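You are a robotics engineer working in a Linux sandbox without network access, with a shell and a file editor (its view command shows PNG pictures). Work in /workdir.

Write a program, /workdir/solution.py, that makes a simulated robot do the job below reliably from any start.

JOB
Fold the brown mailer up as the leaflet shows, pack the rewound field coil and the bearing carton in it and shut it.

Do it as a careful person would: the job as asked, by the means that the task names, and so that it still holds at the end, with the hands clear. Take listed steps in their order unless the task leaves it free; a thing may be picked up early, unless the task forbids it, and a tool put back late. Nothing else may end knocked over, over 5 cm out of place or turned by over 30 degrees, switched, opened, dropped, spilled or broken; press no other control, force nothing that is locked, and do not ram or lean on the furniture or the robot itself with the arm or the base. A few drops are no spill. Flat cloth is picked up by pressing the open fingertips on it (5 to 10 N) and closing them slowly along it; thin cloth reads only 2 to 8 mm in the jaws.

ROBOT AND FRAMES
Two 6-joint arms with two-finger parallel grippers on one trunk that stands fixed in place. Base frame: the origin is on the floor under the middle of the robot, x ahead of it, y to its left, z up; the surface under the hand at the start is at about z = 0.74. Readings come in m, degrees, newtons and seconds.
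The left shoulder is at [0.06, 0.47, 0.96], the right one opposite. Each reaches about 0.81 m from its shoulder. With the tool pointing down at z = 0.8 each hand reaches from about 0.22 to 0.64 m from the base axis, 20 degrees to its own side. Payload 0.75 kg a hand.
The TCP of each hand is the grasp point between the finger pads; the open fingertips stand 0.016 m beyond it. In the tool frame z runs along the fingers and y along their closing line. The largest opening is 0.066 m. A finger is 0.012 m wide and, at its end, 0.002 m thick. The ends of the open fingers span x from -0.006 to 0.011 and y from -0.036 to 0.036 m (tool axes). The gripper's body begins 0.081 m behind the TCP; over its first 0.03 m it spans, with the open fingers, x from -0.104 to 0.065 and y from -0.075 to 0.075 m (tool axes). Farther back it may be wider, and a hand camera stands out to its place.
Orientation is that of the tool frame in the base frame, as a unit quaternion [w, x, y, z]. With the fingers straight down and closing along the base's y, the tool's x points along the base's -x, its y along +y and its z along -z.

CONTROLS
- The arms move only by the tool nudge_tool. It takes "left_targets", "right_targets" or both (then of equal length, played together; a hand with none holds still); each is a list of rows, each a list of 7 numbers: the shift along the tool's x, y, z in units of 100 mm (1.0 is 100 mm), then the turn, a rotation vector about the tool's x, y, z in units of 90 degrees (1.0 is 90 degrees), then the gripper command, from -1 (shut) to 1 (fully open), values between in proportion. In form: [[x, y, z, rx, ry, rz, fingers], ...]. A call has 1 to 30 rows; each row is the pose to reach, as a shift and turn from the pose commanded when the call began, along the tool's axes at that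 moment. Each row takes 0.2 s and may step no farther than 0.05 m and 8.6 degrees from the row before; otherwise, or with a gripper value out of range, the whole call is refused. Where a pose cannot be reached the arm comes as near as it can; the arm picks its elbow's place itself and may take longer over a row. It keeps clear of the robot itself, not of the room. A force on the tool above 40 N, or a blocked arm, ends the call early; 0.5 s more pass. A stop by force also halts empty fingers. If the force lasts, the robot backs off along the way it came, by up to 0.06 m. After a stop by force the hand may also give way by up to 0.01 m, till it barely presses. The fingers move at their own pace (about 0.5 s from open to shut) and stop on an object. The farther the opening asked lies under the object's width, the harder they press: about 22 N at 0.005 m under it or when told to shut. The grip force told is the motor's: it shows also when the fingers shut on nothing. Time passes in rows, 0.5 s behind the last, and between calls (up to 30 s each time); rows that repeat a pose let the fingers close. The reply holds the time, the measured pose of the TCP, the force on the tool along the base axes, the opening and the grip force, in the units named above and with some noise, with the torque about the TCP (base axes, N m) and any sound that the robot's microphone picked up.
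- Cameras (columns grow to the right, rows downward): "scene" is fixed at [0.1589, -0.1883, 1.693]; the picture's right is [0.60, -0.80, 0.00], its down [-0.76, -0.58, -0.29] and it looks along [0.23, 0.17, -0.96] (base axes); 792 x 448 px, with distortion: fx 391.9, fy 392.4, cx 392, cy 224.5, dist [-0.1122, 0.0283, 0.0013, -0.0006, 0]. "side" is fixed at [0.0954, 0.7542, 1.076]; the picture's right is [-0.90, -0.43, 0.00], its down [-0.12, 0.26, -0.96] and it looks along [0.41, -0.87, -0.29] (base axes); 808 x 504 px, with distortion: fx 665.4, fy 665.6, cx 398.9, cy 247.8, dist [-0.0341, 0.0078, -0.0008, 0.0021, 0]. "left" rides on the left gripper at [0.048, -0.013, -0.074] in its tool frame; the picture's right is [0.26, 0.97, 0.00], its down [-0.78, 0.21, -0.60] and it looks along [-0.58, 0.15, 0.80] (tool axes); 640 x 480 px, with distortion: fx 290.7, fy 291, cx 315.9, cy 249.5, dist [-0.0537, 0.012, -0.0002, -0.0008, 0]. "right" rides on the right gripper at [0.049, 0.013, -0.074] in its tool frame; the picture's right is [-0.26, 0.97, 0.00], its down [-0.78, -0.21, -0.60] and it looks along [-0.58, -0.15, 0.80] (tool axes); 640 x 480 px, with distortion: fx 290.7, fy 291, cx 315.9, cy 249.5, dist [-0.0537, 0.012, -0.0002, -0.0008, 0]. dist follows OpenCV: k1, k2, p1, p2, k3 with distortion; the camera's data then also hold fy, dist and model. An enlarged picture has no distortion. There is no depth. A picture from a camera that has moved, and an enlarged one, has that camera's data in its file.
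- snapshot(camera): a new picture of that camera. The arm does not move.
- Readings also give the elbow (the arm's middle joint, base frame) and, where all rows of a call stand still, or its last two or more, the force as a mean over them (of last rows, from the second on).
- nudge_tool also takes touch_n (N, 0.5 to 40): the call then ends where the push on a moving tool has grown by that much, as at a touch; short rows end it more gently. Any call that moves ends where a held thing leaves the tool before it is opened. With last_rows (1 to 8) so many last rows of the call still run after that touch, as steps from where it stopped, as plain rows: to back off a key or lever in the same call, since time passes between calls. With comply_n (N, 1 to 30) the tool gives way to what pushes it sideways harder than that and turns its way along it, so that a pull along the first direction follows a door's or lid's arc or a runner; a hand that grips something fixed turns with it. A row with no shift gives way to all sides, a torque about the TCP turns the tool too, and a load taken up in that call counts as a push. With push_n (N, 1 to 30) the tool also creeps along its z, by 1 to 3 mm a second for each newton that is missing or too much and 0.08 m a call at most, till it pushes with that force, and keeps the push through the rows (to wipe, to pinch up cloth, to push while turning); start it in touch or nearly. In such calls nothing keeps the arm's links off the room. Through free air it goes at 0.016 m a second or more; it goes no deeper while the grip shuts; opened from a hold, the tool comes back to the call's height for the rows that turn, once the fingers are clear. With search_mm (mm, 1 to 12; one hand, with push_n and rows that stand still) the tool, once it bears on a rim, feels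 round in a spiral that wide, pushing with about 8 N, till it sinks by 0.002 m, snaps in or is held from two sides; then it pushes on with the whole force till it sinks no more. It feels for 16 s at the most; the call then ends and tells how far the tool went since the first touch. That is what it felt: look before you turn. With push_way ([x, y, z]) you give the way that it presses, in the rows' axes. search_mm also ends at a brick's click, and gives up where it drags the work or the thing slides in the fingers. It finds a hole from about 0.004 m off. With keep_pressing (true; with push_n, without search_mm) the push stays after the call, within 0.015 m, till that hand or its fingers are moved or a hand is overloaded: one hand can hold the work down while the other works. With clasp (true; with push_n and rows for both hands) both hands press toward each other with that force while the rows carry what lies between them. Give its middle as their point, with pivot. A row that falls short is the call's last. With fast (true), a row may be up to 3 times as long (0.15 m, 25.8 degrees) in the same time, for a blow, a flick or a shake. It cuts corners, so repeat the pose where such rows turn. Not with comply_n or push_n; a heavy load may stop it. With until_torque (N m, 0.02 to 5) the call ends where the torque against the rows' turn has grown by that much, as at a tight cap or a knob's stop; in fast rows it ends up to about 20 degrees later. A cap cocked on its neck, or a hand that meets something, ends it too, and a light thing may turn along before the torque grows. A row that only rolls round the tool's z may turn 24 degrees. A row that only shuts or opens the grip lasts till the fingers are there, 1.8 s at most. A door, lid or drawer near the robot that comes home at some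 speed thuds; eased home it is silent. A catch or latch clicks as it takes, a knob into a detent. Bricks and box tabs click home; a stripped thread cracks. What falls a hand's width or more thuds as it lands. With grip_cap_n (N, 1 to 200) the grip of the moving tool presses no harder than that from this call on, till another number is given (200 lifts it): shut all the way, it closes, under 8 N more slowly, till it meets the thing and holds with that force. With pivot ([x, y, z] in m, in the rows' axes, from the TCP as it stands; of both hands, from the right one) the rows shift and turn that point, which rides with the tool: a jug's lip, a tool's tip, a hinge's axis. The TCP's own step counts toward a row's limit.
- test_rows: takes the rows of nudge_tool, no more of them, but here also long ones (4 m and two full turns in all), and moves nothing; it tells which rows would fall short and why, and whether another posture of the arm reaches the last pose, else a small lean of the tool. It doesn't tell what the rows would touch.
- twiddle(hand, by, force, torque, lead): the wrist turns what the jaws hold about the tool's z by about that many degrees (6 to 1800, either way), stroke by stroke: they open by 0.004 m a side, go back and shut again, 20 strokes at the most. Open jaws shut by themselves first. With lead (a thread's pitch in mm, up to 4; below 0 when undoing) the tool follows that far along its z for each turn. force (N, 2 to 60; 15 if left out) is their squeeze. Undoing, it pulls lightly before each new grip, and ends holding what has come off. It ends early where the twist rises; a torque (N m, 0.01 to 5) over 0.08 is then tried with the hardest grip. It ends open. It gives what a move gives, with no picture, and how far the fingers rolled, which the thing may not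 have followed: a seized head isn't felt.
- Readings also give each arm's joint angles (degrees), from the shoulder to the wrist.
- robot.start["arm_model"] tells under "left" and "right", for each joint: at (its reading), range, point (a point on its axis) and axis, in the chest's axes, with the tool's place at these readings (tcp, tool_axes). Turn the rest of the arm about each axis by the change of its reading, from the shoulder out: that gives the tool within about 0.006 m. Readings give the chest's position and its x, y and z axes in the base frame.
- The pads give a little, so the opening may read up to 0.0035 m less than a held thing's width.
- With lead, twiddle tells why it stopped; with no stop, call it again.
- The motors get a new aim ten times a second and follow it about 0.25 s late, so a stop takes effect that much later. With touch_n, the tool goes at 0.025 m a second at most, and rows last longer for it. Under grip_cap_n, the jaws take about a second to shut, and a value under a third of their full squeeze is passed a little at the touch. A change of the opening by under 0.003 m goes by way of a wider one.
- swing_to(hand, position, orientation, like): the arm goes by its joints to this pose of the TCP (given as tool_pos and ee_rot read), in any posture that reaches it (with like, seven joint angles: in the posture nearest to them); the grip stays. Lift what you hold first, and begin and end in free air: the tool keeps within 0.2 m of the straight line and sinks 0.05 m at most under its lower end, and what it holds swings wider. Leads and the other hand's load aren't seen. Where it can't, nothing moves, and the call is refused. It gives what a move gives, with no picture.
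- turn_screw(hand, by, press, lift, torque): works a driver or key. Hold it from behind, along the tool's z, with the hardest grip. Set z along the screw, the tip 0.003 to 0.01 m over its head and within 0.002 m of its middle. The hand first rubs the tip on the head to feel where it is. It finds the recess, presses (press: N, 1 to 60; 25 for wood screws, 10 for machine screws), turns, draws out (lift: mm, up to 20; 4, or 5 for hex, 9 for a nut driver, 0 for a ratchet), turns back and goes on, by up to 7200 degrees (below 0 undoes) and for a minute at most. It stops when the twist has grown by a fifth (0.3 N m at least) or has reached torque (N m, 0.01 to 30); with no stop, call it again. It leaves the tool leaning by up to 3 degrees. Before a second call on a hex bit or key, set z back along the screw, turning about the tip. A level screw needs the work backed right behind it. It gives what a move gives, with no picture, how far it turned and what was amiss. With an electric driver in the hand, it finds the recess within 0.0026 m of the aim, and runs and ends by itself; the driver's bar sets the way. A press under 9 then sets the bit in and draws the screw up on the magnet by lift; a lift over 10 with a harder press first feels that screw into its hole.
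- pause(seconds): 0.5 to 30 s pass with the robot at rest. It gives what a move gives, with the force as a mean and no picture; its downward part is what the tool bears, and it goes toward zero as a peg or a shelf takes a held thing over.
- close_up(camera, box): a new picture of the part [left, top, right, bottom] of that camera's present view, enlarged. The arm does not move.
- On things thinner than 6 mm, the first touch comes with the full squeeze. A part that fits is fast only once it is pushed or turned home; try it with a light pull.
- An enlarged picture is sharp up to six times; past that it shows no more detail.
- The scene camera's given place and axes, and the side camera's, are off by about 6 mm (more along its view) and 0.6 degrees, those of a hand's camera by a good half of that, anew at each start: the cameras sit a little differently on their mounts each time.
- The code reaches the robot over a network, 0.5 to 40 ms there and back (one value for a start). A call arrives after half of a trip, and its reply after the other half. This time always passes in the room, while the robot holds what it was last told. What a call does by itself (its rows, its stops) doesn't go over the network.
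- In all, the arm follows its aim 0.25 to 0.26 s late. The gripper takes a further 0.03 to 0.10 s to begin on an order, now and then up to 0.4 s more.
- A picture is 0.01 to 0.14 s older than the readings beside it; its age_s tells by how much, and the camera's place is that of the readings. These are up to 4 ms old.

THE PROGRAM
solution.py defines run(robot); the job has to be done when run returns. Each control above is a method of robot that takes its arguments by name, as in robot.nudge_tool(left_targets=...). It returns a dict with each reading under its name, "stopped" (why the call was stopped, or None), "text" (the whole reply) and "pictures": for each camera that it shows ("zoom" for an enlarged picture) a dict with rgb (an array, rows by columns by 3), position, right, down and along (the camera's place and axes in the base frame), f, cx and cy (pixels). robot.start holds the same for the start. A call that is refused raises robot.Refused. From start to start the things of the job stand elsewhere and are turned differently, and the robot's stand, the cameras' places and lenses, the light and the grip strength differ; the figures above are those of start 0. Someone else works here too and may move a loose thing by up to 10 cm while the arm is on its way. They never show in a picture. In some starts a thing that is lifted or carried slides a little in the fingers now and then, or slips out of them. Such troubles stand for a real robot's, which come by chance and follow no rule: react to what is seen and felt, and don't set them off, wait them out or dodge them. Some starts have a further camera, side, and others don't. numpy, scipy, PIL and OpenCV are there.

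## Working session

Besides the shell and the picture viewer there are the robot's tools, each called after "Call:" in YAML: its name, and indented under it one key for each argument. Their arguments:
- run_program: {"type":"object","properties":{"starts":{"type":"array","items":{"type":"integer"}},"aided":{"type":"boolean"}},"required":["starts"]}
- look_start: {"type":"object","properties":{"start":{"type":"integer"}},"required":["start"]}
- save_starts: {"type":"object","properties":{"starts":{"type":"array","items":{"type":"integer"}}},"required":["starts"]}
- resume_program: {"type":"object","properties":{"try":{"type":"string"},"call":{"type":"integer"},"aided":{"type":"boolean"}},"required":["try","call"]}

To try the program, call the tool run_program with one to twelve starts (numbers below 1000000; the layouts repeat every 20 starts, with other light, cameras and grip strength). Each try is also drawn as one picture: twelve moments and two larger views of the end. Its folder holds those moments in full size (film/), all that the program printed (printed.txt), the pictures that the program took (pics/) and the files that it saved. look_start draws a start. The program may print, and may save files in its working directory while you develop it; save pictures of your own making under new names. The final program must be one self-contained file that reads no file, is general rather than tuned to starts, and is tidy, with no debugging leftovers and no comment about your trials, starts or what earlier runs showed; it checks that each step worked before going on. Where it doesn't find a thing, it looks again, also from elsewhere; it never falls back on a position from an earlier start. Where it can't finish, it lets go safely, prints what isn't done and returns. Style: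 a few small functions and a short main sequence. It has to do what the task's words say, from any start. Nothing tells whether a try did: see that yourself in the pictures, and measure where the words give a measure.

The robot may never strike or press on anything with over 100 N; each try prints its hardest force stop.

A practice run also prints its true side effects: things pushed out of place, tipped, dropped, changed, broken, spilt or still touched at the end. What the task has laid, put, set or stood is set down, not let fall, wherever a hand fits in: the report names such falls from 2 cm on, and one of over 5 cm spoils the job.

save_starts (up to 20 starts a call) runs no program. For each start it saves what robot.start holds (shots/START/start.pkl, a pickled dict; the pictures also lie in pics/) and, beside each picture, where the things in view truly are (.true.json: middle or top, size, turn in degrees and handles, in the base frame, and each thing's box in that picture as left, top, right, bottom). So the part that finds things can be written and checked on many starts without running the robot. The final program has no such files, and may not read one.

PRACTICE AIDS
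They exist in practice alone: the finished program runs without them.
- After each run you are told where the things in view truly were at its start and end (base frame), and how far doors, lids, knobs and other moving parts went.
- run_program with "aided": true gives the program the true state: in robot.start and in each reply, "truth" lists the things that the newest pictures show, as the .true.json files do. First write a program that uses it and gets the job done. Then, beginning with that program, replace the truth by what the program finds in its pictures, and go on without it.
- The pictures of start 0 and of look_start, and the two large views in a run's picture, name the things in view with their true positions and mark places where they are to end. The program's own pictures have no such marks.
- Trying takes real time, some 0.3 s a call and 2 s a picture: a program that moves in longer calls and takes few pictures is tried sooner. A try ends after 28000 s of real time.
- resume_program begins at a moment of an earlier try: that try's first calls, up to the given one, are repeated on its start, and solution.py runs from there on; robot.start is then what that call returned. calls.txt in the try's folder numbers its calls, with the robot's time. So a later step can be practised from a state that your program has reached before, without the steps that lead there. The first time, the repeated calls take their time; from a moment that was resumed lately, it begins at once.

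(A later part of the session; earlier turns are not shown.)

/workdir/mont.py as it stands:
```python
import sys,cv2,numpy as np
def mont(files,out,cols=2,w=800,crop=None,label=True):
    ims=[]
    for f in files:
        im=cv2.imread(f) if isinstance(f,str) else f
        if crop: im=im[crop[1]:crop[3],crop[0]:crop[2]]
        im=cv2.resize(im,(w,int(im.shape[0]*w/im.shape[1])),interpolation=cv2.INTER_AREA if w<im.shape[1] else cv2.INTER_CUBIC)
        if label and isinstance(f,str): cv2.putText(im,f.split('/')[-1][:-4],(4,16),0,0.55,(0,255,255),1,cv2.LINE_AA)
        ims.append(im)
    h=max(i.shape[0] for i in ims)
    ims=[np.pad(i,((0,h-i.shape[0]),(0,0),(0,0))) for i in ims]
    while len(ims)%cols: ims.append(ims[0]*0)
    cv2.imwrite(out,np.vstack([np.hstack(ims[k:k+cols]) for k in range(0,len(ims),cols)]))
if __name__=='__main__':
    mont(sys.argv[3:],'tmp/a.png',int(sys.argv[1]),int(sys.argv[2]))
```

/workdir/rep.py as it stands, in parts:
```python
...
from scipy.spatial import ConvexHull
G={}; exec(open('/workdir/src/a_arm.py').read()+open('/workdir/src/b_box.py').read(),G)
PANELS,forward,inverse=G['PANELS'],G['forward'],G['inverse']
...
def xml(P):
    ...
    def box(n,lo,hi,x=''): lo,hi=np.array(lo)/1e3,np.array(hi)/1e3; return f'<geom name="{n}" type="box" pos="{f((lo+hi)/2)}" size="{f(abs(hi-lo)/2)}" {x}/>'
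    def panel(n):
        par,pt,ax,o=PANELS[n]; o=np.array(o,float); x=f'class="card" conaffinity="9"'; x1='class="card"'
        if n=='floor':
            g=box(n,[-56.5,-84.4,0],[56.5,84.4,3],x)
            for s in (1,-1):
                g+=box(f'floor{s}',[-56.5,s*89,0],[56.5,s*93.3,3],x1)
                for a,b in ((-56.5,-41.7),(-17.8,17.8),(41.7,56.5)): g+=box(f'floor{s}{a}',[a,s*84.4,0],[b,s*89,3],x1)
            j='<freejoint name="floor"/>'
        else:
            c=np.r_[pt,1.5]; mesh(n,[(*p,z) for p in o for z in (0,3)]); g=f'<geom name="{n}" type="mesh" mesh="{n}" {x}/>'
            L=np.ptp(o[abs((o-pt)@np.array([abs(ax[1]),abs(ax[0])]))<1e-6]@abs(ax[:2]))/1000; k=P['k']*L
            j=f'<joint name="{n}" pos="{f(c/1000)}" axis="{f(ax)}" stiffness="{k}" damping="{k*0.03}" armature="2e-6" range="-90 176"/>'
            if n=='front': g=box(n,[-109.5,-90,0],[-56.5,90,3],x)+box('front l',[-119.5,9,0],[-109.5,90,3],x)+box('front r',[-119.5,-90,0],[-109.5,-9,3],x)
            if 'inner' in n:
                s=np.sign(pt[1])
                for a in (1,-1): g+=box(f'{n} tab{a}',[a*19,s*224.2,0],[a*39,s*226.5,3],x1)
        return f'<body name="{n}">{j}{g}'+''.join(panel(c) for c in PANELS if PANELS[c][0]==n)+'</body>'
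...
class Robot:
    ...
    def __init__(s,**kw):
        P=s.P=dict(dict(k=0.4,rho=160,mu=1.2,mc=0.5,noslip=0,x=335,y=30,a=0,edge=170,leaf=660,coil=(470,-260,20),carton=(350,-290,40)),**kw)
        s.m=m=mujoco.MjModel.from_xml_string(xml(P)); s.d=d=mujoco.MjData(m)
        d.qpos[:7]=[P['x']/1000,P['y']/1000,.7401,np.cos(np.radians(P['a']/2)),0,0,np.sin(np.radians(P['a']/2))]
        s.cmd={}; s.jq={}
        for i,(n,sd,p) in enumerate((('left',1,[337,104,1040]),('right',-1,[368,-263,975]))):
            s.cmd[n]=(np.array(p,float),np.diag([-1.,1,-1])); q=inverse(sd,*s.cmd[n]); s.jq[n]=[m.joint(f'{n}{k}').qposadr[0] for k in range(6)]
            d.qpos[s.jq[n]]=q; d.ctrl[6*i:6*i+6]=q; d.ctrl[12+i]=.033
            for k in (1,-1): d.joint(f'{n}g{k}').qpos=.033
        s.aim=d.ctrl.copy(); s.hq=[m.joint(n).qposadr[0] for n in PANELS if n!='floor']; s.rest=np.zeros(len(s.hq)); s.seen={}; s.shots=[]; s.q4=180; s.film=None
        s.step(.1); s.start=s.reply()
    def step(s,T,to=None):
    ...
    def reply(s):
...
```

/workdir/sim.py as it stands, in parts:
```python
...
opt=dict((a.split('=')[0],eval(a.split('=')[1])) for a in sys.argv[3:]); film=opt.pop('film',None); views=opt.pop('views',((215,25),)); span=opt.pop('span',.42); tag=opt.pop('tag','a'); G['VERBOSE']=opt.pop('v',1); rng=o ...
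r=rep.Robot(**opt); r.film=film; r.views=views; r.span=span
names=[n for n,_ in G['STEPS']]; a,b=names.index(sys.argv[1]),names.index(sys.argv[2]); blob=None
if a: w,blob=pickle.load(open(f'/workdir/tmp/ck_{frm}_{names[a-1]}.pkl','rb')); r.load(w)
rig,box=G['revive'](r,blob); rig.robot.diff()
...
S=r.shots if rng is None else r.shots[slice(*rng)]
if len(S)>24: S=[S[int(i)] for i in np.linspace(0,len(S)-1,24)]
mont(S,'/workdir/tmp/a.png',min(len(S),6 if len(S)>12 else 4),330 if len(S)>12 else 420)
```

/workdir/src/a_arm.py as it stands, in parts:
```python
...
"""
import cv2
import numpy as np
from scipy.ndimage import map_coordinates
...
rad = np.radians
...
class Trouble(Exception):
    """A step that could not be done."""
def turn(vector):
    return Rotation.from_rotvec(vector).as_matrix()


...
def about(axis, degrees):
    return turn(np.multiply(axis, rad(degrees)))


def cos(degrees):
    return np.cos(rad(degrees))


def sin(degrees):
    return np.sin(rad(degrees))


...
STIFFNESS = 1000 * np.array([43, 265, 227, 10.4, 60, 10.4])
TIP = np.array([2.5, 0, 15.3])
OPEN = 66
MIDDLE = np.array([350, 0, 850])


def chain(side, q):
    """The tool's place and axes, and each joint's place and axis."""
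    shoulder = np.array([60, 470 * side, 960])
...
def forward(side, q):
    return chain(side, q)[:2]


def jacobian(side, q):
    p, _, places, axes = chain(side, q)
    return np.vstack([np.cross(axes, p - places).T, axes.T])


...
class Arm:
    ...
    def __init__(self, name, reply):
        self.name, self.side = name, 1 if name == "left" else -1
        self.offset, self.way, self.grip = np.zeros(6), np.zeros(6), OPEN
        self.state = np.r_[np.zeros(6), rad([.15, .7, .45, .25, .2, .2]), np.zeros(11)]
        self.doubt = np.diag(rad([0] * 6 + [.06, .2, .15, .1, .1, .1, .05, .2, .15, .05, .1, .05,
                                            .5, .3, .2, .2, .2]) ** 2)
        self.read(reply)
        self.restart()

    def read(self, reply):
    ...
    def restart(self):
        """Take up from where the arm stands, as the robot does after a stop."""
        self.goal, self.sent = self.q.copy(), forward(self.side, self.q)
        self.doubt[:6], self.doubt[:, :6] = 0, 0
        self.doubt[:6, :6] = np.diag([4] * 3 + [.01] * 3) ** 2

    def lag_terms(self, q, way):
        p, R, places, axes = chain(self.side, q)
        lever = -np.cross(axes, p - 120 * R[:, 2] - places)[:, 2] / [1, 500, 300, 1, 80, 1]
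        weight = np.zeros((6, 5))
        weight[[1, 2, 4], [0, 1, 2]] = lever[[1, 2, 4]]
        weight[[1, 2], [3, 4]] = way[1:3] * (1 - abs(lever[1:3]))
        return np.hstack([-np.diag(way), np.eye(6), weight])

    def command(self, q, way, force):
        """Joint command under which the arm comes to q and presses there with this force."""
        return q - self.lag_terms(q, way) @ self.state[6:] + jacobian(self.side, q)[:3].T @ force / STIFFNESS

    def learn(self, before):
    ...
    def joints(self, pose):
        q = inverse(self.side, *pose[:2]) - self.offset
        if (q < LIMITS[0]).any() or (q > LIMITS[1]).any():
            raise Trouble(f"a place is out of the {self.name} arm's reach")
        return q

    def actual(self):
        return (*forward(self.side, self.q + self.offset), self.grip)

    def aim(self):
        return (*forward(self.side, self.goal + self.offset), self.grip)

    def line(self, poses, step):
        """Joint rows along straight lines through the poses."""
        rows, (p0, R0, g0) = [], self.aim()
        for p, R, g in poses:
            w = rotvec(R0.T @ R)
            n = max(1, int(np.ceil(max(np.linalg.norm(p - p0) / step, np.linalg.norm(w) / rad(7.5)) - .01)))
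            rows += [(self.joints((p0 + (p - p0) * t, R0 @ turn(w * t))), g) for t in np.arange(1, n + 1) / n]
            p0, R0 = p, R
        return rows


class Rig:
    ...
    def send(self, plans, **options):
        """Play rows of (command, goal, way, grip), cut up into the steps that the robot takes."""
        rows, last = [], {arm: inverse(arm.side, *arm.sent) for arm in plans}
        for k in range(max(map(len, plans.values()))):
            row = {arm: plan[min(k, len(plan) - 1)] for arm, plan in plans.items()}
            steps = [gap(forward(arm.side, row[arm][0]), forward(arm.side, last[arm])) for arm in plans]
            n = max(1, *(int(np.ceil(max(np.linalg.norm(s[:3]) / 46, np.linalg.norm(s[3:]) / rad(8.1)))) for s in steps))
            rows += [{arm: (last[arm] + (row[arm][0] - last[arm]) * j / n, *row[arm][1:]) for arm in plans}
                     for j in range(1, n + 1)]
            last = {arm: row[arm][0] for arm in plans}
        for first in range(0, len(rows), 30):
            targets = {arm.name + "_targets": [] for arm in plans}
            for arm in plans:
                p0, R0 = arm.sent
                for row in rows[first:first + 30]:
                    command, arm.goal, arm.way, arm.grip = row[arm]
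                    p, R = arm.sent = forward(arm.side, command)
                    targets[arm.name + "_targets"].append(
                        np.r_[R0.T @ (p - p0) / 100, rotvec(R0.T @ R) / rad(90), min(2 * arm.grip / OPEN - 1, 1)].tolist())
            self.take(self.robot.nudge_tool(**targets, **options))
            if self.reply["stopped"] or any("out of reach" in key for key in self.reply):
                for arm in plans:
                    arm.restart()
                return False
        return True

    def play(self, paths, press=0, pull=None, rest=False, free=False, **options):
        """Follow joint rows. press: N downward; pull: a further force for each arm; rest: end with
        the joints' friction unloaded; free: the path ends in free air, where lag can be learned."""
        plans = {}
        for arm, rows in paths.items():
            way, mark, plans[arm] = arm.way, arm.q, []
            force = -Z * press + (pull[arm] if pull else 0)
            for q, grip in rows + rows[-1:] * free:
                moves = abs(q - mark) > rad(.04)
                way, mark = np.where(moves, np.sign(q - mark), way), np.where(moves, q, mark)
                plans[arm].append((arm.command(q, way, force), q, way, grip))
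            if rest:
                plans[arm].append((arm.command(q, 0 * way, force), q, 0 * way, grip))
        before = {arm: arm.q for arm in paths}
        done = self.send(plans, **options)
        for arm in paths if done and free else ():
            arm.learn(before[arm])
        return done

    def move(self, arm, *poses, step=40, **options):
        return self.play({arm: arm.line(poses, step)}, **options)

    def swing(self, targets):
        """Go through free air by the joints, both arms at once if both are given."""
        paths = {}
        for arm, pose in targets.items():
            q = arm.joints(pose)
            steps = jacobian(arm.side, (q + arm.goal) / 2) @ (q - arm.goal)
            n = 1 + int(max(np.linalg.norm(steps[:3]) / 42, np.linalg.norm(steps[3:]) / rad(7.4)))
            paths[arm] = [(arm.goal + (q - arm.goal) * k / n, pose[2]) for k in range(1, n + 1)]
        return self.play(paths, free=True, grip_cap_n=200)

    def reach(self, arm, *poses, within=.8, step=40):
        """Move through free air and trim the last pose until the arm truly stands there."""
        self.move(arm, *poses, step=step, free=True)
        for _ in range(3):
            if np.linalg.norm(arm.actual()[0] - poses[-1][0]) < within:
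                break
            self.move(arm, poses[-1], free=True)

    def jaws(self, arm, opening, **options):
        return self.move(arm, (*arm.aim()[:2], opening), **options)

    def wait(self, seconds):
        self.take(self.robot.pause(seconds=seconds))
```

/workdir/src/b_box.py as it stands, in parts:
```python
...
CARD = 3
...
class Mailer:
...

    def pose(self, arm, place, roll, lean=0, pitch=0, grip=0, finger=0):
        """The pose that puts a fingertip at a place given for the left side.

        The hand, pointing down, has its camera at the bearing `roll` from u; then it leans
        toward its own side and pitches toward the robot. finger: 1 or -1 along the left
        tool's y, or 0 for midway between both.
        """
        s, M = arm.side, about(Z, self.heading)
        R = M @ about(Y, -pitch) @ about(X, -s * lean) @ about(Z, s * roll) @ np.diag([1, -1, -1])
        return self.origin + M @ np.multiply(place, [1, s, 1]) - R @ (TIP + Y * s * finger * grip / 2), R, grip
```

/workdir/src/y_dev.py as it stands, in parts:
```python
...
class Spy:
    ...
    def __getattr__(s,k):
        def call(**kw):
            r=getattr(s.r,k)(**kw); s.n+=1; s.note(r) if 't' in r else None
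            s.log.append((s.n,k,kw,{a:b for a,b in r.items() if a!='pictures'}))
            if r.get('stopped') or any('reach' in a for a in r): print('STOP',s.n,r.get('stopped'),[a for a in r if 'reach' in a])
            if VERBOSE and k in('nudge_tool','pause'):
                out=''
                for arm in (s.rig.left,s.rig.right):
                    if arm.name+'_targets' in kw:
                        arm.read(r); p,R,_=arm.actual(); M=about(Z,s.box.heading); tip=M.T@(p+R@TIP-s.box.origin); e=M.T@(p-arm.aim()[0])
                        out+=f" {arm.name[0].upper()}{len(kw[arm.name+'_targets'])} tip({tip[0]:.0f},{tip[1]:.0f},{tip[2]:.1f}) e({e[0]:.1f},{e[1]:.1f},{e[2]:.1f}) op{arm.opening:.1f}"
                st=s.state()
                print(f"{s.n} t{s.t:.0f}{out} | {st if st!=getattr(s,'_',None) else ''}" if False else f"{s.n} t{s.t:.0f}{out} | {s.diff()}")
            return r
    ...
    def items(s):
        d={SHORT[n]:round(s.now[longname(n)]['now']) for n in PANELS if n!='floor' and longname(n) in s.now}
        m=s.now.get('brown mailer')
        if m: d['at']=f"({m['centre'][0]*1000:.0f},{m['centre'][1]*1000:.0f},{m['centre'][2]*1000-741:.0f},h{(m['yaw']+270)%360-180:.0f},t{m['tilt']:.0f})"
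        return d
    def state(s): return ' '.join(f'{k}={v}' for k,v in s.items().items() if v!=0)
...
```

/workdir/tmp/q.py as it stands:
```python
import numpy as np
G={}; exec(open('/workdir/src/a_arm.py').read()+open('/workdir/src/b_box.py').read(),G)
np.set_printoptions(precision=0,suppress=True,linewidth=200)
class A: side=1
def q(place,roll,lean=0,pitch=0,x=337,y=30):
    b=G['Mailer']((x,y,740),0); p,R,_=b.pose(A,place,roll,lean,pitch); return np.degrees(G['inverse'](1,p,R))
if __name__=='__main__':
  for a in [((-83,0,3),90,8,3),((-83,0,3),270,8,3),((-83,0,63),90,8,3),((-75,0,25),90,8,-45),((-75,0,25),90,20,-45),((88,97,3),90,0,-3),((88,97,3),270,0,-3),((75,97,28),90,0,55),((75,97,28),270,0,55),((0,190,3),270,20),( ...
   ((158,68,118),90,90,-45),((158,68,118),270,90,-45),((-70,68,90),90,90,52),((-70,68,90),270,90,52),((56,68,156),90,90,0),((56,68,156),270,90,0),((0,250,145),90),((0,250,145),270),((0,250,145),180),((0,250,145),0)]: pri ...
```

```bash
cd /workdir && cp -r src old/src_024 && python3 - <<'E'
import re
s=open('rep.py').read()
s=s.replace('damping="{k*0.03}" armature="2e-6" range="-90 176"','damping="{k*0.02}" armature="4e-5" frictionloss="{k*0.014}" range="{P["lim"]} 176" solreflimit=".004 1" solimplimit=".97 .995 .001"')
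s=s.replace("dict(k=0.4,rho=160,mu=1.2,mc=0.5,noslip=0,","dict(k=4.4,lim=-1,rho=165,mu=1.1,mc=0.5,noslip=4,")
s=s.replace('''j='<freejoint name="floor"/>\'''','''j='<joint type="free" name="floor" armature="1e-4"/>\'''')
open('rep.py','w').write(s)

s=open('src/a_arm.py').read()
s=s.replace('''        self.offset, self.way, self.grip = np.zeros(6), np.zeros(6), OPEN
''','''        self.offset, self.way, self.grip, self.force = np.zeros(6), np.zeros(6), OPEN, np.zeros(3)
''')
s=s.replace('''        self.goal, self.sent = self.q.copy(), forward(self.side, self.q)
''','''        self.goal, self.sent, self.force = self.q.copy(), forward(self.side, self.q), np.zeros(3)
''')
s=s.replace('''        return q - self.lag_terms(q, way) @ self.state[6:] + jacobian(self.side, q)[:3].T @ force / STIFFNESS
''','''        p, R, places, axes = chain(self.side, q)
        return q - self.lag_terms(q, way) @ self.state[6:] + np.cross(axes, p + R @ TIP - places) @ force / STIFFNESS
''')
s=s.replace('''        return (*forward(self.side, self.q + self.offset), self.grip)

    def aim(self):
        return (*forward(self.side, self.goal + self.offset), self.grip)
''','''        return Pose(*forward(self.side, self.q + self.offset), self.grip, self.force)

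    def aim(self):
        return Pose(*forward(self.side, self.goal + self.offset), self.grip, self.force)
''')
s=s.replace('''        rows, (p0, R0, g0) = [], self.aim()
        for p, R, g in poses:''','''        rows, (p0, R0, _, f0) = [], self.aim()
        for p, R, g, f in poses:''')
s=s.replace('''            rows += [(self.joints((p0 + (p - p0) * t, R0 @ turn(w * t))), g) for t in np.arange(1, n + 1) / n]
            p0, R0 = p, R
''','''            rows += [(self.joints((p0 + (p - p0) * t, R0 @ turn(w * t))), g, f0 + (f - f0) * t)
                     for t in np.arange(1, n + 1) / n]
            p0, R0, f0 = p, R, f
''')
s=s.replace("(command, goal, way, grip), cut","(command, goal, way, grip, force), cut").replace("command, arm.goal, arm.way, arm.grip = row[arm]","command, arm.goal, arm.way, arm.grip, arm.force = row[arm]")
a=s.index("    def play(self"); b=s.index("        before = {arm: arm.q")
s=s[:a]+'''    def play(self, paths, rest=False, free=False, **options):
        """Follow joint rows. rest: end with the joints' friction unloaded; free: the path ends in
        free air, where lag can be learned."""
        plans = {}
        for arm, rows in paths.items():
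            way, mark, plans[arm] = arm.way, arm.q, []
            for q, grip, force in rows + rows[-1:] * free:
                moves = abs(q - mark) > rad(.04)
                way, mark = np.where(moves, np.sign(q - mark), way), np.where(moves, q, mark)
                plans[arm].append((arm.command(q, way, force), q, way, grip, force))
            if rest:
                plans[arm].append((arm.command(q, 0 * way, force), q, 0 * way, grip, force))
'''+s[b:]
s=s.replace("paths[arm] = [(arm.goal + (q - arm.goal) * k / n, pose[2]) for k in range(1, n + 1)]","paths[arm] = [(arm.goal + (q - arm.goal) * k / n, pose.grip, pose.force) for k in range(1, n + 1)]")
s=s.replace("return self.move(arm, (*arm.aim()[:2], opening), **options)","return self.move(arm, arm.aim()._replace(grip=opening), **options)")
s=s.replace("import cv2\n","from collections import namedtuple\n\nimport cv2\n")
s=s.replace('''MIDDLE = np.array([350, 0, 850])
''','''MIDDLE = np.array([350, 0, 850])

# A tool's place and axes, the jaws' opening, and the force that the fingertips are to exert there.
Pose = namedtuple("Pose", "place axes grip force", defaults=[np.zeros(3)])
''')
open('src/a_arm.py','w').write(s)

s=open('src/b_box.py').read()
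s=s.replace("grip=0, finger=0):","grip=0, finger=0, force=(0, 0, 0)):")
s=s.replace("        return self.origin + M @ np.multiply(place, [1, s, 1]) - R @ (TIP + Y * s * finger * grip / 2), R, grip",
"        tip = self.origin + M @ np.multiply(place, [1, s, 1])\n        return Pose(tip - R @ (TIP + Y * s * finger * grip / 2), R, grip, M @ np.multiply(force, [1, s, 1]))")
open('src/b_box.py','w').write(s)
E
cat > src/d_ops.py <<'E'


# ---------------------------------------------------------------- moves

FRICTION = .5


def home(arm):
    """Beside the mailer, with the hand's camera looking at it."""
    return Pose(np.array([350, 20 + 250 * arm.side, 900.]), about(Z, 90 * arm.side) @ np.diag([1, -1, -1]), OPEN)


def retire(rig, *arms):
    rig.swing({arm: home(arm) for arm in arms})


def back_off(rig, arm, *shifts, grip=None):
    """Stop pressing and go through shifts given for the left side."""
    p, R, g, _ = arm.aim()
    rig.move(arm, *[Pose(p + np.multiply(shift, [1, arm.side, 1]), R, g if grip is None else grip)
                    for shift in ((0, 0, 0), *shifts)], grip_cap_n=200)


def moment(length, angle, rest=0):
    """The moment (N mm) with which a crease resists at an angle."""
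    return .077 * length * max(min(angle - rest, 7.4 + .43 * angle), 0)


def hold(rig, box, arm, place, roll, lean, pitch=0, force=(0, 0, -22), above=90):
    """Press the card on the table with the closed fingertips."""
    def at(height, force=(0, 0, 0)):
        return box.pose(arm, (*place, CARD + 5 * sin(lean) + height), roll, lean, pitch, force=force)
    rig.swing({arm: at(above)})
    rig.move(arm, at(7), free=True)
    rig.move(arm, at(2), at(0, (0, 0, -6)), at(0, force), rest=True)


def drag(rig, box, origin, heading):
    """Slide the blank over the table under the fingertips of both hands."""
    arms, start, turned = (rig.left, rig.right), box.origin, box.heading

    def at(arm, height, press=0):
        return box.pose(arm, (20, 130, CARD + 1 + height), 90, 15, force=-press * Z)
    rig.swing({arm: at(arm, 60) for arm in arms})
    rig.play({arm: arm.line([at(arm, 8)], 30) for arm in arms}, free=True)
    rig.play({arm: arm.line([at(arm, 0, 7)], 4) for arm in arms}, rest=True)
    poses = {arm: [] for arm in arms}
    for t in np.linspace(0, 1, 2 + int(np.linalg.norm(origin - start) / 10 + abs(heading - turned) / 3))[1:]:
        box.origin, box.heading = start + (origin - start) * t, turned + (heading - turned) * t
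        for arm in arms:
            poses[arm].append(at(arm, 0, 7))
    for _ in range(4):
        behind = {arm: (at(arm, 0).place - arm.actual().place) * [1, 1, 0] for arm in arms}
        if max(map(np.linalg.norm, behind.values())) < 3:
            break
        pull = {arm: FRICTION * 7 * way / max(np.linalg.norm(way), 3) + (0 if len(poses[arm]) > 1 else way / 4) for arm, way in behind.items()}
        rig.play({arm: arm.line([p._replace(force=p.force + pull[arm]) for p in poses[arm]], 30) for arm in arms})
        poses = {arm: [at(arm, 0, 7)] for arm in arms}
    rig.play({arm: arm.line([at(arm, 0), at(arm, 3), at(arm, 60)], 30) for arm in arms})
    retire(rig, *arms)


def start_front(rig, box):
    """Tip up the flat front wall: one finger stands on its crease, the other bears on its notch.

    The outer finger closes while it hovers just over the table, and is then seated on the table
    to get hold of the whole edge.
    """
    arm = rig.left

    def at(tilt, press=0, height=0, grip=0):
        return box.pose(arm, (-48, 0, CARD + height), 90, 0, -tilt, grip or arm.opening, 1, -press * Z)._replace(grip=grip)
    rig.swing({arm: at(-2.1, 0, 50, OPEN)})
    rig.reach(arm, at(-2.1, 0, 25, OPEN), at(-2.1, 0, 6, OPEN), step=12, within=1.4)
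    rig.move(arm, at(-2.1, 10, 3, OPEN), at(-2.1, 10, 0, OPEN), rest=True)
    rig.jaws(arm, 0, rest=True, grip_cap_n=4)
    rig.move(arm, at(-3.6, 20), rest=True)
    rig.move(arm, at(3, 20), grip_cap_n=12)
    if arm.opening > 45:
        rig.move(arm, *[at(tilt, 15) for tilt in np.linspace(9, 38, 6)])
    if arm.opening < 42:
        back_off(rig, arm, (0, 0, 60))
        raise Trouble("the front wall's edge slipped from the fingers")
    loose = at(38, 0, 1, min(arm.opening + 7, OPEN))
    rig.move(arm, loose, loose, grip_cap_n=200)
    back_off(rig, arm, (0, 0, 8), (15, 0, 80))


def fold_front(rig, box):
    """Push the front wall up and far over, so that it springs back to upright."""
    left, right, start = rig.left, rig.right, box.folds["front"]
    depth = min(63 * sin(start) - 3.5, 10)

    def at(angle, spring=0, away=(0, 0, 0)):
        along, out = np.array([-cos(angle), 0, sin(angle)]), np.array([-sin(angle), 0, -cos(angle)])
        tip = np.array([-56.5, 30, 1.5]) + 63 * along + 1.5 * out - depth * (Z if angle < 90 else along)
        slope = np.interp(angle, [10, 45, 90, 150], [25, 15, -20, -65])
        force = np.array([cos(slope), 0, sin(slope)]) * spring / np.interp(angle, [90, 100], [63, 63 - depth]) / sin(angle + slope)
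        return box.pose(left, tip + away, 90, 30, 3, OPEN, -1, force)
    hold(rig, box, right, (22, 10), 270, 30, force=(-4, 0, -22))
    rig.swing({left: at(start, 0, (-7, 20, 60))})
    rig.reach(left, at(start, 0, (-7, 0, 15)), at(start, 0, (-7, 0, 0)), step=15, within=1.5)
    for part in np.array_split(np.linspace(start, 147, 28), 7):
        rig.move(left, *[at(a, moment(180, a + 3, start)) for a in part])
    rig.wait(12)
    rig.move(left, *[at(a, moment(180, a, 88)) for a in np.linspace(140, 80, 8)], at(80, 0, (-6, 20, 40)))
    back_off(rig, right, (0, 30, 90))
    retire(rig, left, right)
E
cat > src/z_steps.py <<'E'
def warm(rig,box):
    if not hasattr(type(rig.robot.r),'shot'): rig.left.offset=rad([-1.6,0.51,-0.66,3.6,-0.21,1.78]); rig.right.offset=rad([-0.11,-0.13,0.37,0.46,-0.49,-2.74])
    retire(rig,rig.left,rig.right)
    for d in ([60,-60,-50],[-30,-90,30],[0,0,0]): rig.swing({a:home(a)._replace(place=home(a).place+np.multiply(d,[1,a.side,1])) for a in (rig.left,rig.right)})
look=true_look
def s_drag(rig,box): look(rig,box); drag(rig,box,np.array([337,45,740.]),0)
def step(f,*a): return lambda rig,box:(look(rig,box),f(rig,box,*a))
STEPS=[('warm',warm),('drag',s_drag),('drag2',s_drag),('front',step(start_front)),('front2',step(fold_front))]
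E
sed -i 's/p,R,_=arm.actual()/p,R=arm.actual()[:2]/' src/y_dev.py; sed -i 's/p,R,_=b.pose(A,place,roll,lean,pitch)/p,R=b.pose(A,place,roll,lean,pitch)[:2]/' tmp/q.py
time python3 sim.py warm front2 x=345 y=42 film=4 rng=-24,None | tail -32
```

```text
1 t3 L14 tip(350,273,144.7) e(0.1,0.2,0.0) op66.0 R14 tip(350,-232,144.7) e(-0.1,0.2,0.0) op66.0 | at=(345,42,1,h0,t0)
2 t5 L4 tip(410,212,94.7) e(-0.3,-0.4,-0.0) op66.0 R4 tip(410,-173,94.7) e(-0.1,-0.1,0.0) op66.0 | 
3 t6 L5 tip(320,182,174.7) e(-0.5,-0.4,-0.0) op66.0 R5 tip(319,-142,174.7) e(-0.8,0.6,-0.1) op66.0 | 
4 t8 L4 tip(350,273,144.6) e(0.1,0.3,-0.1) op66.0 R4 tip(350,-233,144.4) e(0.4,-0.8,-0.3) op66.0 | at=(345,42,1,h-0,t0)
== warm 7s q4>58 at=(345,42,1,h-0,t0) 
    
5 t9 L6 tip(20,130,64.1) e(-0.2,-0.4,0.1) op-1.0 R6 tip(19,-129,64.5) e(-0.9,1.1,0.5) op-1.0 | 
6 t10 L3 tip(20,130,12.1) e(-0.1,-0.2,0.1) op-1.0 R3 tip(20,-130,12.2) e(-0.1,0.3,0.2) op-1.0 | 
7 t11 L3 tip(18,132,4.2) e(-2.0,2.2,0.2) op-1.0 R3 tip(18,-132,4.2) e(-1.8,-2.3,0.2) op-1.0 | lt=1
8 t12 L1 tip(20,132,4.3) e(0.0,1.6,0.3) op-1.0 R1 tip(20,-132,4.2) e(-0.5,-1.4,0.2) op-1.0 | lt=0 at=(340,45,1,h-0,t0)
9 t13 L4 tip(20,130,64.0) e(0.1,0.1,-0.0) op-1.0 R4 tip(20,-130,64.1) e(0.1,0.0,0.1) op-1.0 | 
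10 t15 L5 tip(13,228,144.6) e(0.0,0.2,-0.1) op66.0 R5 tip(13,-278,144.6) e(0.2,-0.3,-0.1) op66.0 | 
== drag 7s q4>30 at=(340,45,1,h-0,t0) 
    L outer / L-f1 14.2; L outer / L-f-1 14.0; R outer / R-f1 9.9; R outer / R-f-1 10.2
11 t17 L6 tip(20,130,64.0) e(-0.1,-0.1,0.0) op-1.0 R6 tip(20,-130,64.1) e(-0.3,0.3,0.1) op-1.0 | 
12 t18 L3 tip(20,130,12.0) e(-0.1,-0.1,0.0) op-1.0 R3 tip(20,-130,12.1) e(-0.1,0.1,0.1) op-1.0 | 
13 t19 L3 tip(18,132,4.2) e(-1.9,2.3,0.2) op-1.0 R3 tip(18,-132,4.2) e(-1.7,-2.3,0.2) op-1.0 | lt=1
14 t20 L4 tip(20,130,64.0) e(0.1,0.1,-0.0) op-1.0 R4 tip(20,-130,64.1) e(0.5,-0.3,0.1) op-1.0 | 
15 t22 L5 tip(13,228,144.6) e(0.0,0.1,-0.1) op66.0 R5 tip(13,-278,144.6) e(0.1,-0.2,-0.1) op66.0 | 
== drag2 7s q4>30 lt=1 at=(340,45,1,h-0,t0) 
    L outer / L-f1 14.7; L outer / L-f-1 14.5; R outer / R-f1 9.6; R outer / R-f-1 9.9
16 t24 L8 tip(-82,-1,52.0) e(-1.4,-0.7,0.2) op66.0 | 
17 t25 L6 tip(-80,0,8.1) e(0.6,0.0,0.3) op66.0 | 
18 t26 L3 tip(-82,3,1.7) e(-0.7,2.8,-0.2) op65.9 | lt=0
19 t27 L2 tip(-79,3,1.6) e(1.7,2.7,-0.2) op60.7 | 
20 t28 L2 tip(-79,3,1.5) e(-0.8,2.7,0.4) op60.7 | 
21 t29 L1 tip(-80,3,4.1) e(-1.5,2.4,-0.5) op60.1 | F=6 at=(340,45,0,h-0,t0)
22 t31 L6 tip(-62,15,3.8) e(9.3,14.1,-17.3) op-1.1 | F=14 at=(336,52,1,h-2,t0)
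23 t32 L4 tip(-71,-0,82.0) e(0.6,-0.1,0.5) op-1.0 | at=(336,53,1,h-2,t0)
{'floor / left-finger1': np.float64(23.040080568972037), 'front l / left-finger-1': np.float64(1.120730738395191), 'front / left-finger-1': np.float64(16.8059129150852), 'left-finger-1 / table': np.float64(19.320335620609907), 'front / left-finger1': np.float64(1.8538476214129775)}Traceback (most recent call last):
  File "/workdir/sim.py", line 13, in <module>
    t=r.d.time; r.seen={}; r.q4=180; f(rig,box)
                                     ~^^^^^^^^^
  File "/tmp/dev.py", line 499, in <lambda>
    def step(f,*a): return lambda rig,box:(look(rig,box),f(rig,box,*a))
                                                         ~^^^^^^^^^^^^
  File "/tmp/dev.py", line 403, in start_front
    raise Trouble("the front wall's edge slipped from the fingers")
Trouble: the front wall's edge slipped from the fingers

real	0m21.011s
user	0m19.751s
sys	0m0.472s
```

```bash
cd /workdir && python3 - <<'E'
s=open('src/a_arm.py').read()
s=s.replace('''# A tool's place and axes, the jaws' opening, and the force that the fingertips are to exert there.
Pose = namedtuple("Pose", "place axes grip force", defaults=[np.zeros(3)])''','''# A tool's place and axes, the jaws' opening, and the force and torque that the tool is to exert there.
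Pose = namedtuple("Pose", "place axes grip load", defaults=[np.zeros(6)])''')
s=s.replace("self.grip, self.force = np.zeros(6), np.zeros(6), OPEN, np.zeros(3)","self.grip = np.zeros(6), np.zeros(6), OPEN")
s=s.replace("self.sent, self.force = self.q.copy(), forward(self.side, self.q), np.zeros(3)","self.sent, self.load = self.q.copy(), forward(self.side, self.q), np.zeros(6)")
s=s.replace('''        p, R, places, axes = chain(self.side, q)
        return q - self.lag_terms(q, way) @ self.state[6:] + np.cross(axes, p + R @ TIP - places) @ force / STIFFNESS''','''        return q - self.lag_terms(q, way) @ self.state[6:] + jacobian(self.side, q).T @ load / STIFFNESS''')
s=s.replace("def command(self, q, way, force)","def command(self, q, way, load)").replace("and presses there with this force","and exerts this load there")
s=s.replace("self.force","self.load").replace("arm.force","arm.load").replace("pose.force","pose.load").replace("grip, force","grip, load").replace("way, force","way, load")
open('src/a_arm.py','w').write(s)
s=open('src/b_box.py').read()
s=s.replace('''        tip = self.origin + M @ np.multiply(place, [1, s, 1])
        return Pose(tip - R @ (TIP + Y * s * finger * grip / 2), R, grip, M @ np.multiply(force, [1, s, 1]))''','''        tip, force = R @ (TIP + Y * s * finger * grip / 2), M @ np.multiply(force, [1, s, 1])
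        return Pose(self.origin + M @ np.multiply(place, [1, s, 1]) - tip, R, grip, np.r_[force, np.cross(tip, force)])''')
open('src/b_box.py','w').write(s)
s=open('src/d_ops.py').read()
s=s.replace("p._replace(force=p.force + pull[arm])","p._replace(load=p.load + np.r_[pull[arm], 0, 0, 0])")
s=s.replace('''        return box.pose(arm, (-48, 0, CARD + height), 90, 0, -tilt, grip or arm.opening, 1, -press * Z)._replace(grip=grip)
''','''        pose = box.pose(arm, (-48, 0, CARD + height), 90, 0, -tilt, grip or arm.opening, 1, -press * Z)
        couple = moment(180, tilt + 3) if tilt > 0 else -press * 30
        return pose._replace(grip=grip, load=pose.load + np.r_[0, 0, 0, about(Z, box.heading) @ Y * couple * (press > 0)])
''')
open('src/d_ops.py','w').write(s)
s=open('rep.py').read()
s=s.replace("        s.step(.1); s.start=s.reply()","""        for n,v in P.get('set',{}).items():
            for i,k in enumerate([k for k in PANELS if k!='floor']):
                if k.endswith(n): d.joint(k).qpos=s.rest[i]=np.radians(v)
        m.qpos_spring[s.hq]=s.rest
        s.step(.1); s.start=s.reply()""")
open('rep.py','w').write(s)
s=open('sim.py').read()
s=s.replace("if a: w,blob","fresh=opt.get('set') is not None\nif a and not fresh: w,blob").replace("try:\n    for n,f","if a and fresh: G['warm'](rig,box); r.shots=[]\ntry:\n    for n,f")
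open('sim.py','w').write(s)
E
python3 sim.py front front | tail -12; python3 sim.py front2 front2 x=345 y=42 film=4 "set={'front':11}" | tail -22
```

```text
16 t24 L8 tip(-82,-1,52.0) e(-1.4,-0.7,0.2) op66.0 | 
17 t25 L6 tip(-80,0,8.1) e(0.6,0.0,0.3) op66.0 | 
18 t26 L3 tip(-82,3,1.7) e(-0.7,2.8,-0.2) op65.9 | lt=0
19 t27 L2 tip(-79,3,1.6) e(1.8,2.8,-0.2) op60.4 | 
20 t28 L2 tip(-79,3,1.5) e(-0.9,2.7,0.4) op60.3 | 
21 t29 L1 tip(-80,3,4.6) e(-1.5,2.6,-0.0) op59.8 | F=7 at=(340,45,0,h-0,t0)
22 t31 L6 tip(-68,12,4.3) e(3.6,11.5,-17.0) op-1.1 | F=12 at=(332,50,1,h-1,t0)
23 t32 L3 tip(-71,-0,81.9) e(0.6,-0.1,0.5) op-1.0 | 
{'floor / left-finger1': np.float64(23.00239391608911), 'front l / left-finger-1': np.float64(1.7972327350544195), 'front / left-finger-1': np.float64(15.669103964488237), 'left-finger-1 / table': np.float64(20.25186043832827), 'front / left-finger1': np.float64(3.3311797633962827)}
1 t3 L14 tip(350,273,144.7) e(0.1,0.2,0.0) op66.0 R14 tip(350,-232,144.7) e(-0.1,0.2,0.0) op66.0 | at=(345,42,0,h0,t0)
2 t5 L4 tip(410,212,94.7) e(-0.3,-0.4,-0.0) op66.0 R4 tip(410,-173,94.7) e(-0.1,-0.1,0.0) op66.0 | 
3 t6 L5 tip(320,182,174.7) e(-0.5,-0.4,-0.0) op66.0 R5 tip(319,-142,174.7) e(-0.8,0.6,-0.1) op66.0 | 
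4 t8 L4 tip(350,273,144.6) e(0.1,0.3,-0.1) op66.0 R4 tip(350,-233,144.4) e(0.4,-0.8,-0.3) op66.0 | 
5 t13 R26 tip(22,-9,96.5) e(-0.1,0.7,1.0) op-1.0 | 
6 t14 R4 tip(22,-9,13.4) e(0.4,0.7,0.9) op-1.0 | at=(345,42,1,h0,t0)
7 t16 R5 tip(21,-11,5.4) e(-0.6,-0.9,-0.1) op-1.0 | at=(345,42,0,h-0,t0)
8 t18 L8 tip(-93,50,65.5) e(-0.0,-0.4,0.3) op66.0 | 
9 t20 L6 tip(-92,30,5.4) e(0.2,-0.1,0.2) op66.0 | 
10 t21 L4 tip(-81,30,21.7) e(0.1,-0.3,0.6) op66.3 | F=25 at=(344,42,0,h-0,t0)
11 t22 L4 tip(-69,30,39.5) e(-0.5,-0.2,0.3) op66.4 | F=45 at=(344,42,1,h-0,t0)
12 t24 L4 tip(-51,30,52.4) e(-0.9,-0.3,0.6) op66.5 | F=65 at=(344,43,1,h-0,t0)
13 t25 L4 tip(-31,29,58.3) e(-2.0,-0.5,0.8) op66.6 | F=84 at=(344,42,0,h-0,t0)
14 t26 L4 tip(-9,30,56.4) e(0.6,0.1,0.5) op66.7 | F=108
15 t28 L4 tip(8,30,48.0) e(0.1,0.1,0.3) op66.6 | F=128
16 t29 L4 tip(17,29,39.8) e(-3.7,-0.8,5.6) op66.7 | F=140 lfe=-2 rfe=-2 at=(346,42,0,h-0,t0)
17 t41 | F=141 lfe=-1 rfe=-1 at=(353,42,0,h-2,t0)
18 t43 L10 tip(-42,50,96.5) e(0.0,-0.0,-0.0) op66.0 | F=84 lfe=0 at=(340,50,0,h0,t0)
19 t45 R5 tip(22,-40,95.5) e(0.0,0.0,0.0) op-1.0 | at=(340,50,1,h0,t0)
20 t51 L27 tip(5,231,144.7) e(-0.0,0.1,-0.0) op66.0 R27 tip(5,-274,144.6) e(-0.2,0.1,-0.1) op66.0 | 
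== front2 43s q4>13 F=84 rfe=-1 at=(340,50,1,h0,t0) 
    floor / R-f1 22.7; floor / R-f-1 23.4; front l / L-f-1 677.9; front / L-f-1 605.0; front r / R-f-1 24.1Traceback (most recent call last):
  File "/workdir/sim.py", line 15, in <module>
    t=r.d.time; r.seen={}; r.q4=180; f(rig,box)
                                     ~^^^^^^^^^
  File "/tmp/dev.py", line 500, in <lambda>
    def step(f,*a): return lambda rig,box:(look(rig,box),f(rig,box,*a))
                                                         ~^^^^^^^^^^^^
  File "/tmp/dev.py", line 404, in start_front
    raise Trouble("the front wall's edge slipped from the fingers")
Trouble: the front wall's edge slipped from the fingers
```

View /workdir/tmp/a.png

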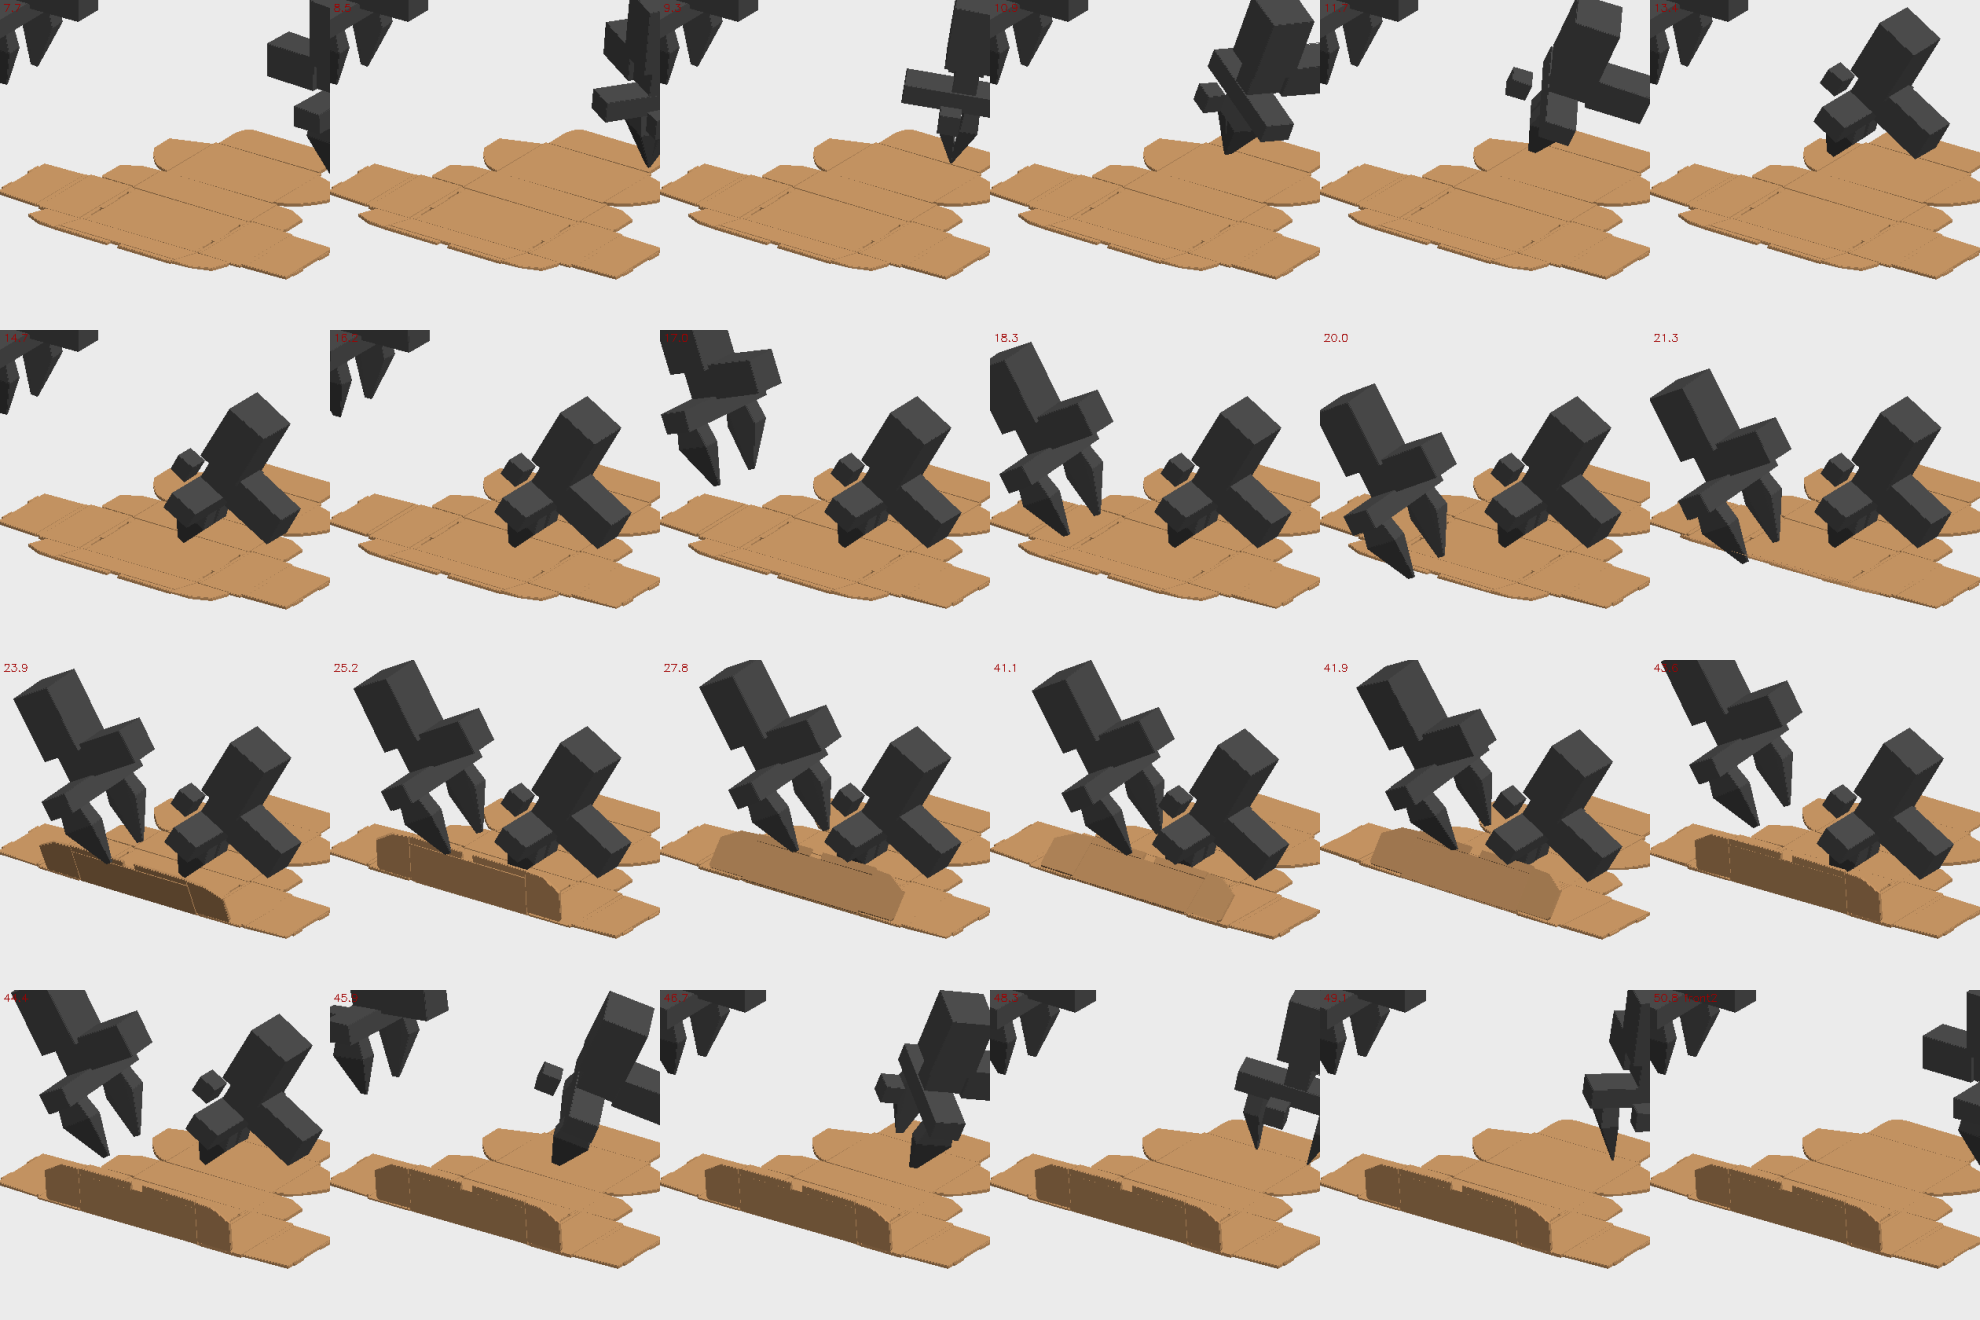

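```bash
cd /workdir && sed -i "s/mont(S,'\/workdir\/tmp\/a.png',min(len(S),6 if len(S)>12 else 4),330 if len(S)>12 else 420)/mont(S,'\/workdir\/tmp\/a.png',min(len(S),4),330)/; s/if len(S)>24: S=\[S\[int(i)\] for i in np.linspace(0,len(S)-1,24)\]/if len(S)>12: S=[S[int(i)] for i in np.linspace(0,len(S)-1,12)]/" sim.py && python3 - <<'E'
import sys; sys.path.insert(0,'tmp')
from q import *
for a in [((-125,30,5),90,30,3),((-125,30,5),90,20,3),((-125,30,5),90,10,3),((-56,30,55),90,20,3),((-56,35,45),90,0,0),((-66,35,45),90,0,10),((-20,-35,5),0,25,12),((-20,-35,5),20,25,12),((-20,-35,5),-20,25,12),((32,10,5),270,30,0)]: print(a,q(*a,x=345,y=42),q(*a,x=345,y=-42))
for a in [((182,148,4),0,55,15),((182,118,4),0,55,15),((170,118,45),0,70,20),((143,116,86),0,88,45),((115,66,56),0,90,48),((56,66,81),0,100,95),((16,66,70),0,115,125),((-12,66,43),0,130,150)]: print(a,q(*a,x=345,y=-42))
E
```

```text
((-125, 30, 5), 90, 30, 3) [-63.  27. 125. -95.  11. 120.] [-68.  35. 107. -44.  12.  64.]
((-125, 30, 5), 90, 20, 3) [-65.  28. 118. -22.  15.  45.] [-70.  37.  99. -10.  25.  29.]
((-125, 30, 5), 90, 10, 3) [-68.  30. 110.  -2.  29.  24.] [-72.  41.  89.  -1.  40.  19.]
((-56, 30, 55), 90, 20, 3) [-56.  25. 110. -18.  28.  49.] [-62.  35.  90. -11.  36.  37.]
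((-56, 35, 45), 90, 0, 0) [-60.  33.  93.   0.  54.  30.] [-64.  46.  68.   0.  66.  26.]
((-66, 35, 45), 90, 0, 10) [-65.  31.  99.  12.  47.  16.] [-69.  43.  75.  11.  59.  15.]
((-20, -35, 5), 0, 25, 12) [-59.  38. 100. -12.  15. 135.] [-64.  49.  77.  -2.  26. 120.]
((-20, -35, 5), 20, 25, 12) [-59.  38. 100. -12.  15. 114.] [-64.  49.  77.  -2.  26. 100.]
((-20, -35, 5), -20, 25, 12) [-59.  38. 100. -13.  15. 155.] [-64.  49.  78.  -2.  26. 140.]
((32, 10, 5), 270, 30, 0) [-44.  40.  97. -47.  29. -95.] [ -51.   49.   78.  -35.   34. -115.]
((182, 148, 4), 0, 55, 15) [ -23.   54.   86.  -89.   44. -123.]
((182, 118, 4), 0, 55, 15) [ -27.   55.   82.  -89.   42. -127.]
((170, 118, 45), 0, 70, 20) [ -24.   55.   86. -102.   56. -110.]
((143, 116, 86), 0, 88, 45) [ -23.   57.   88. -110.   75.  -78.]
((115, 66, 56), 0, 90, 48) [ -30.   63.   83. -116.   74.  -72.]
((56, 66, 81), 0, 100, 95) [ -32.   57.   91. -108.   78.  -26.]
((16, 66, 70), 0, 115, 125) [-34.  52.  91. -92.  71.  -6.]
((-12, 66, 43), 0, 130, 150) [-39.  45.  96. -78.  55.   4.]
```

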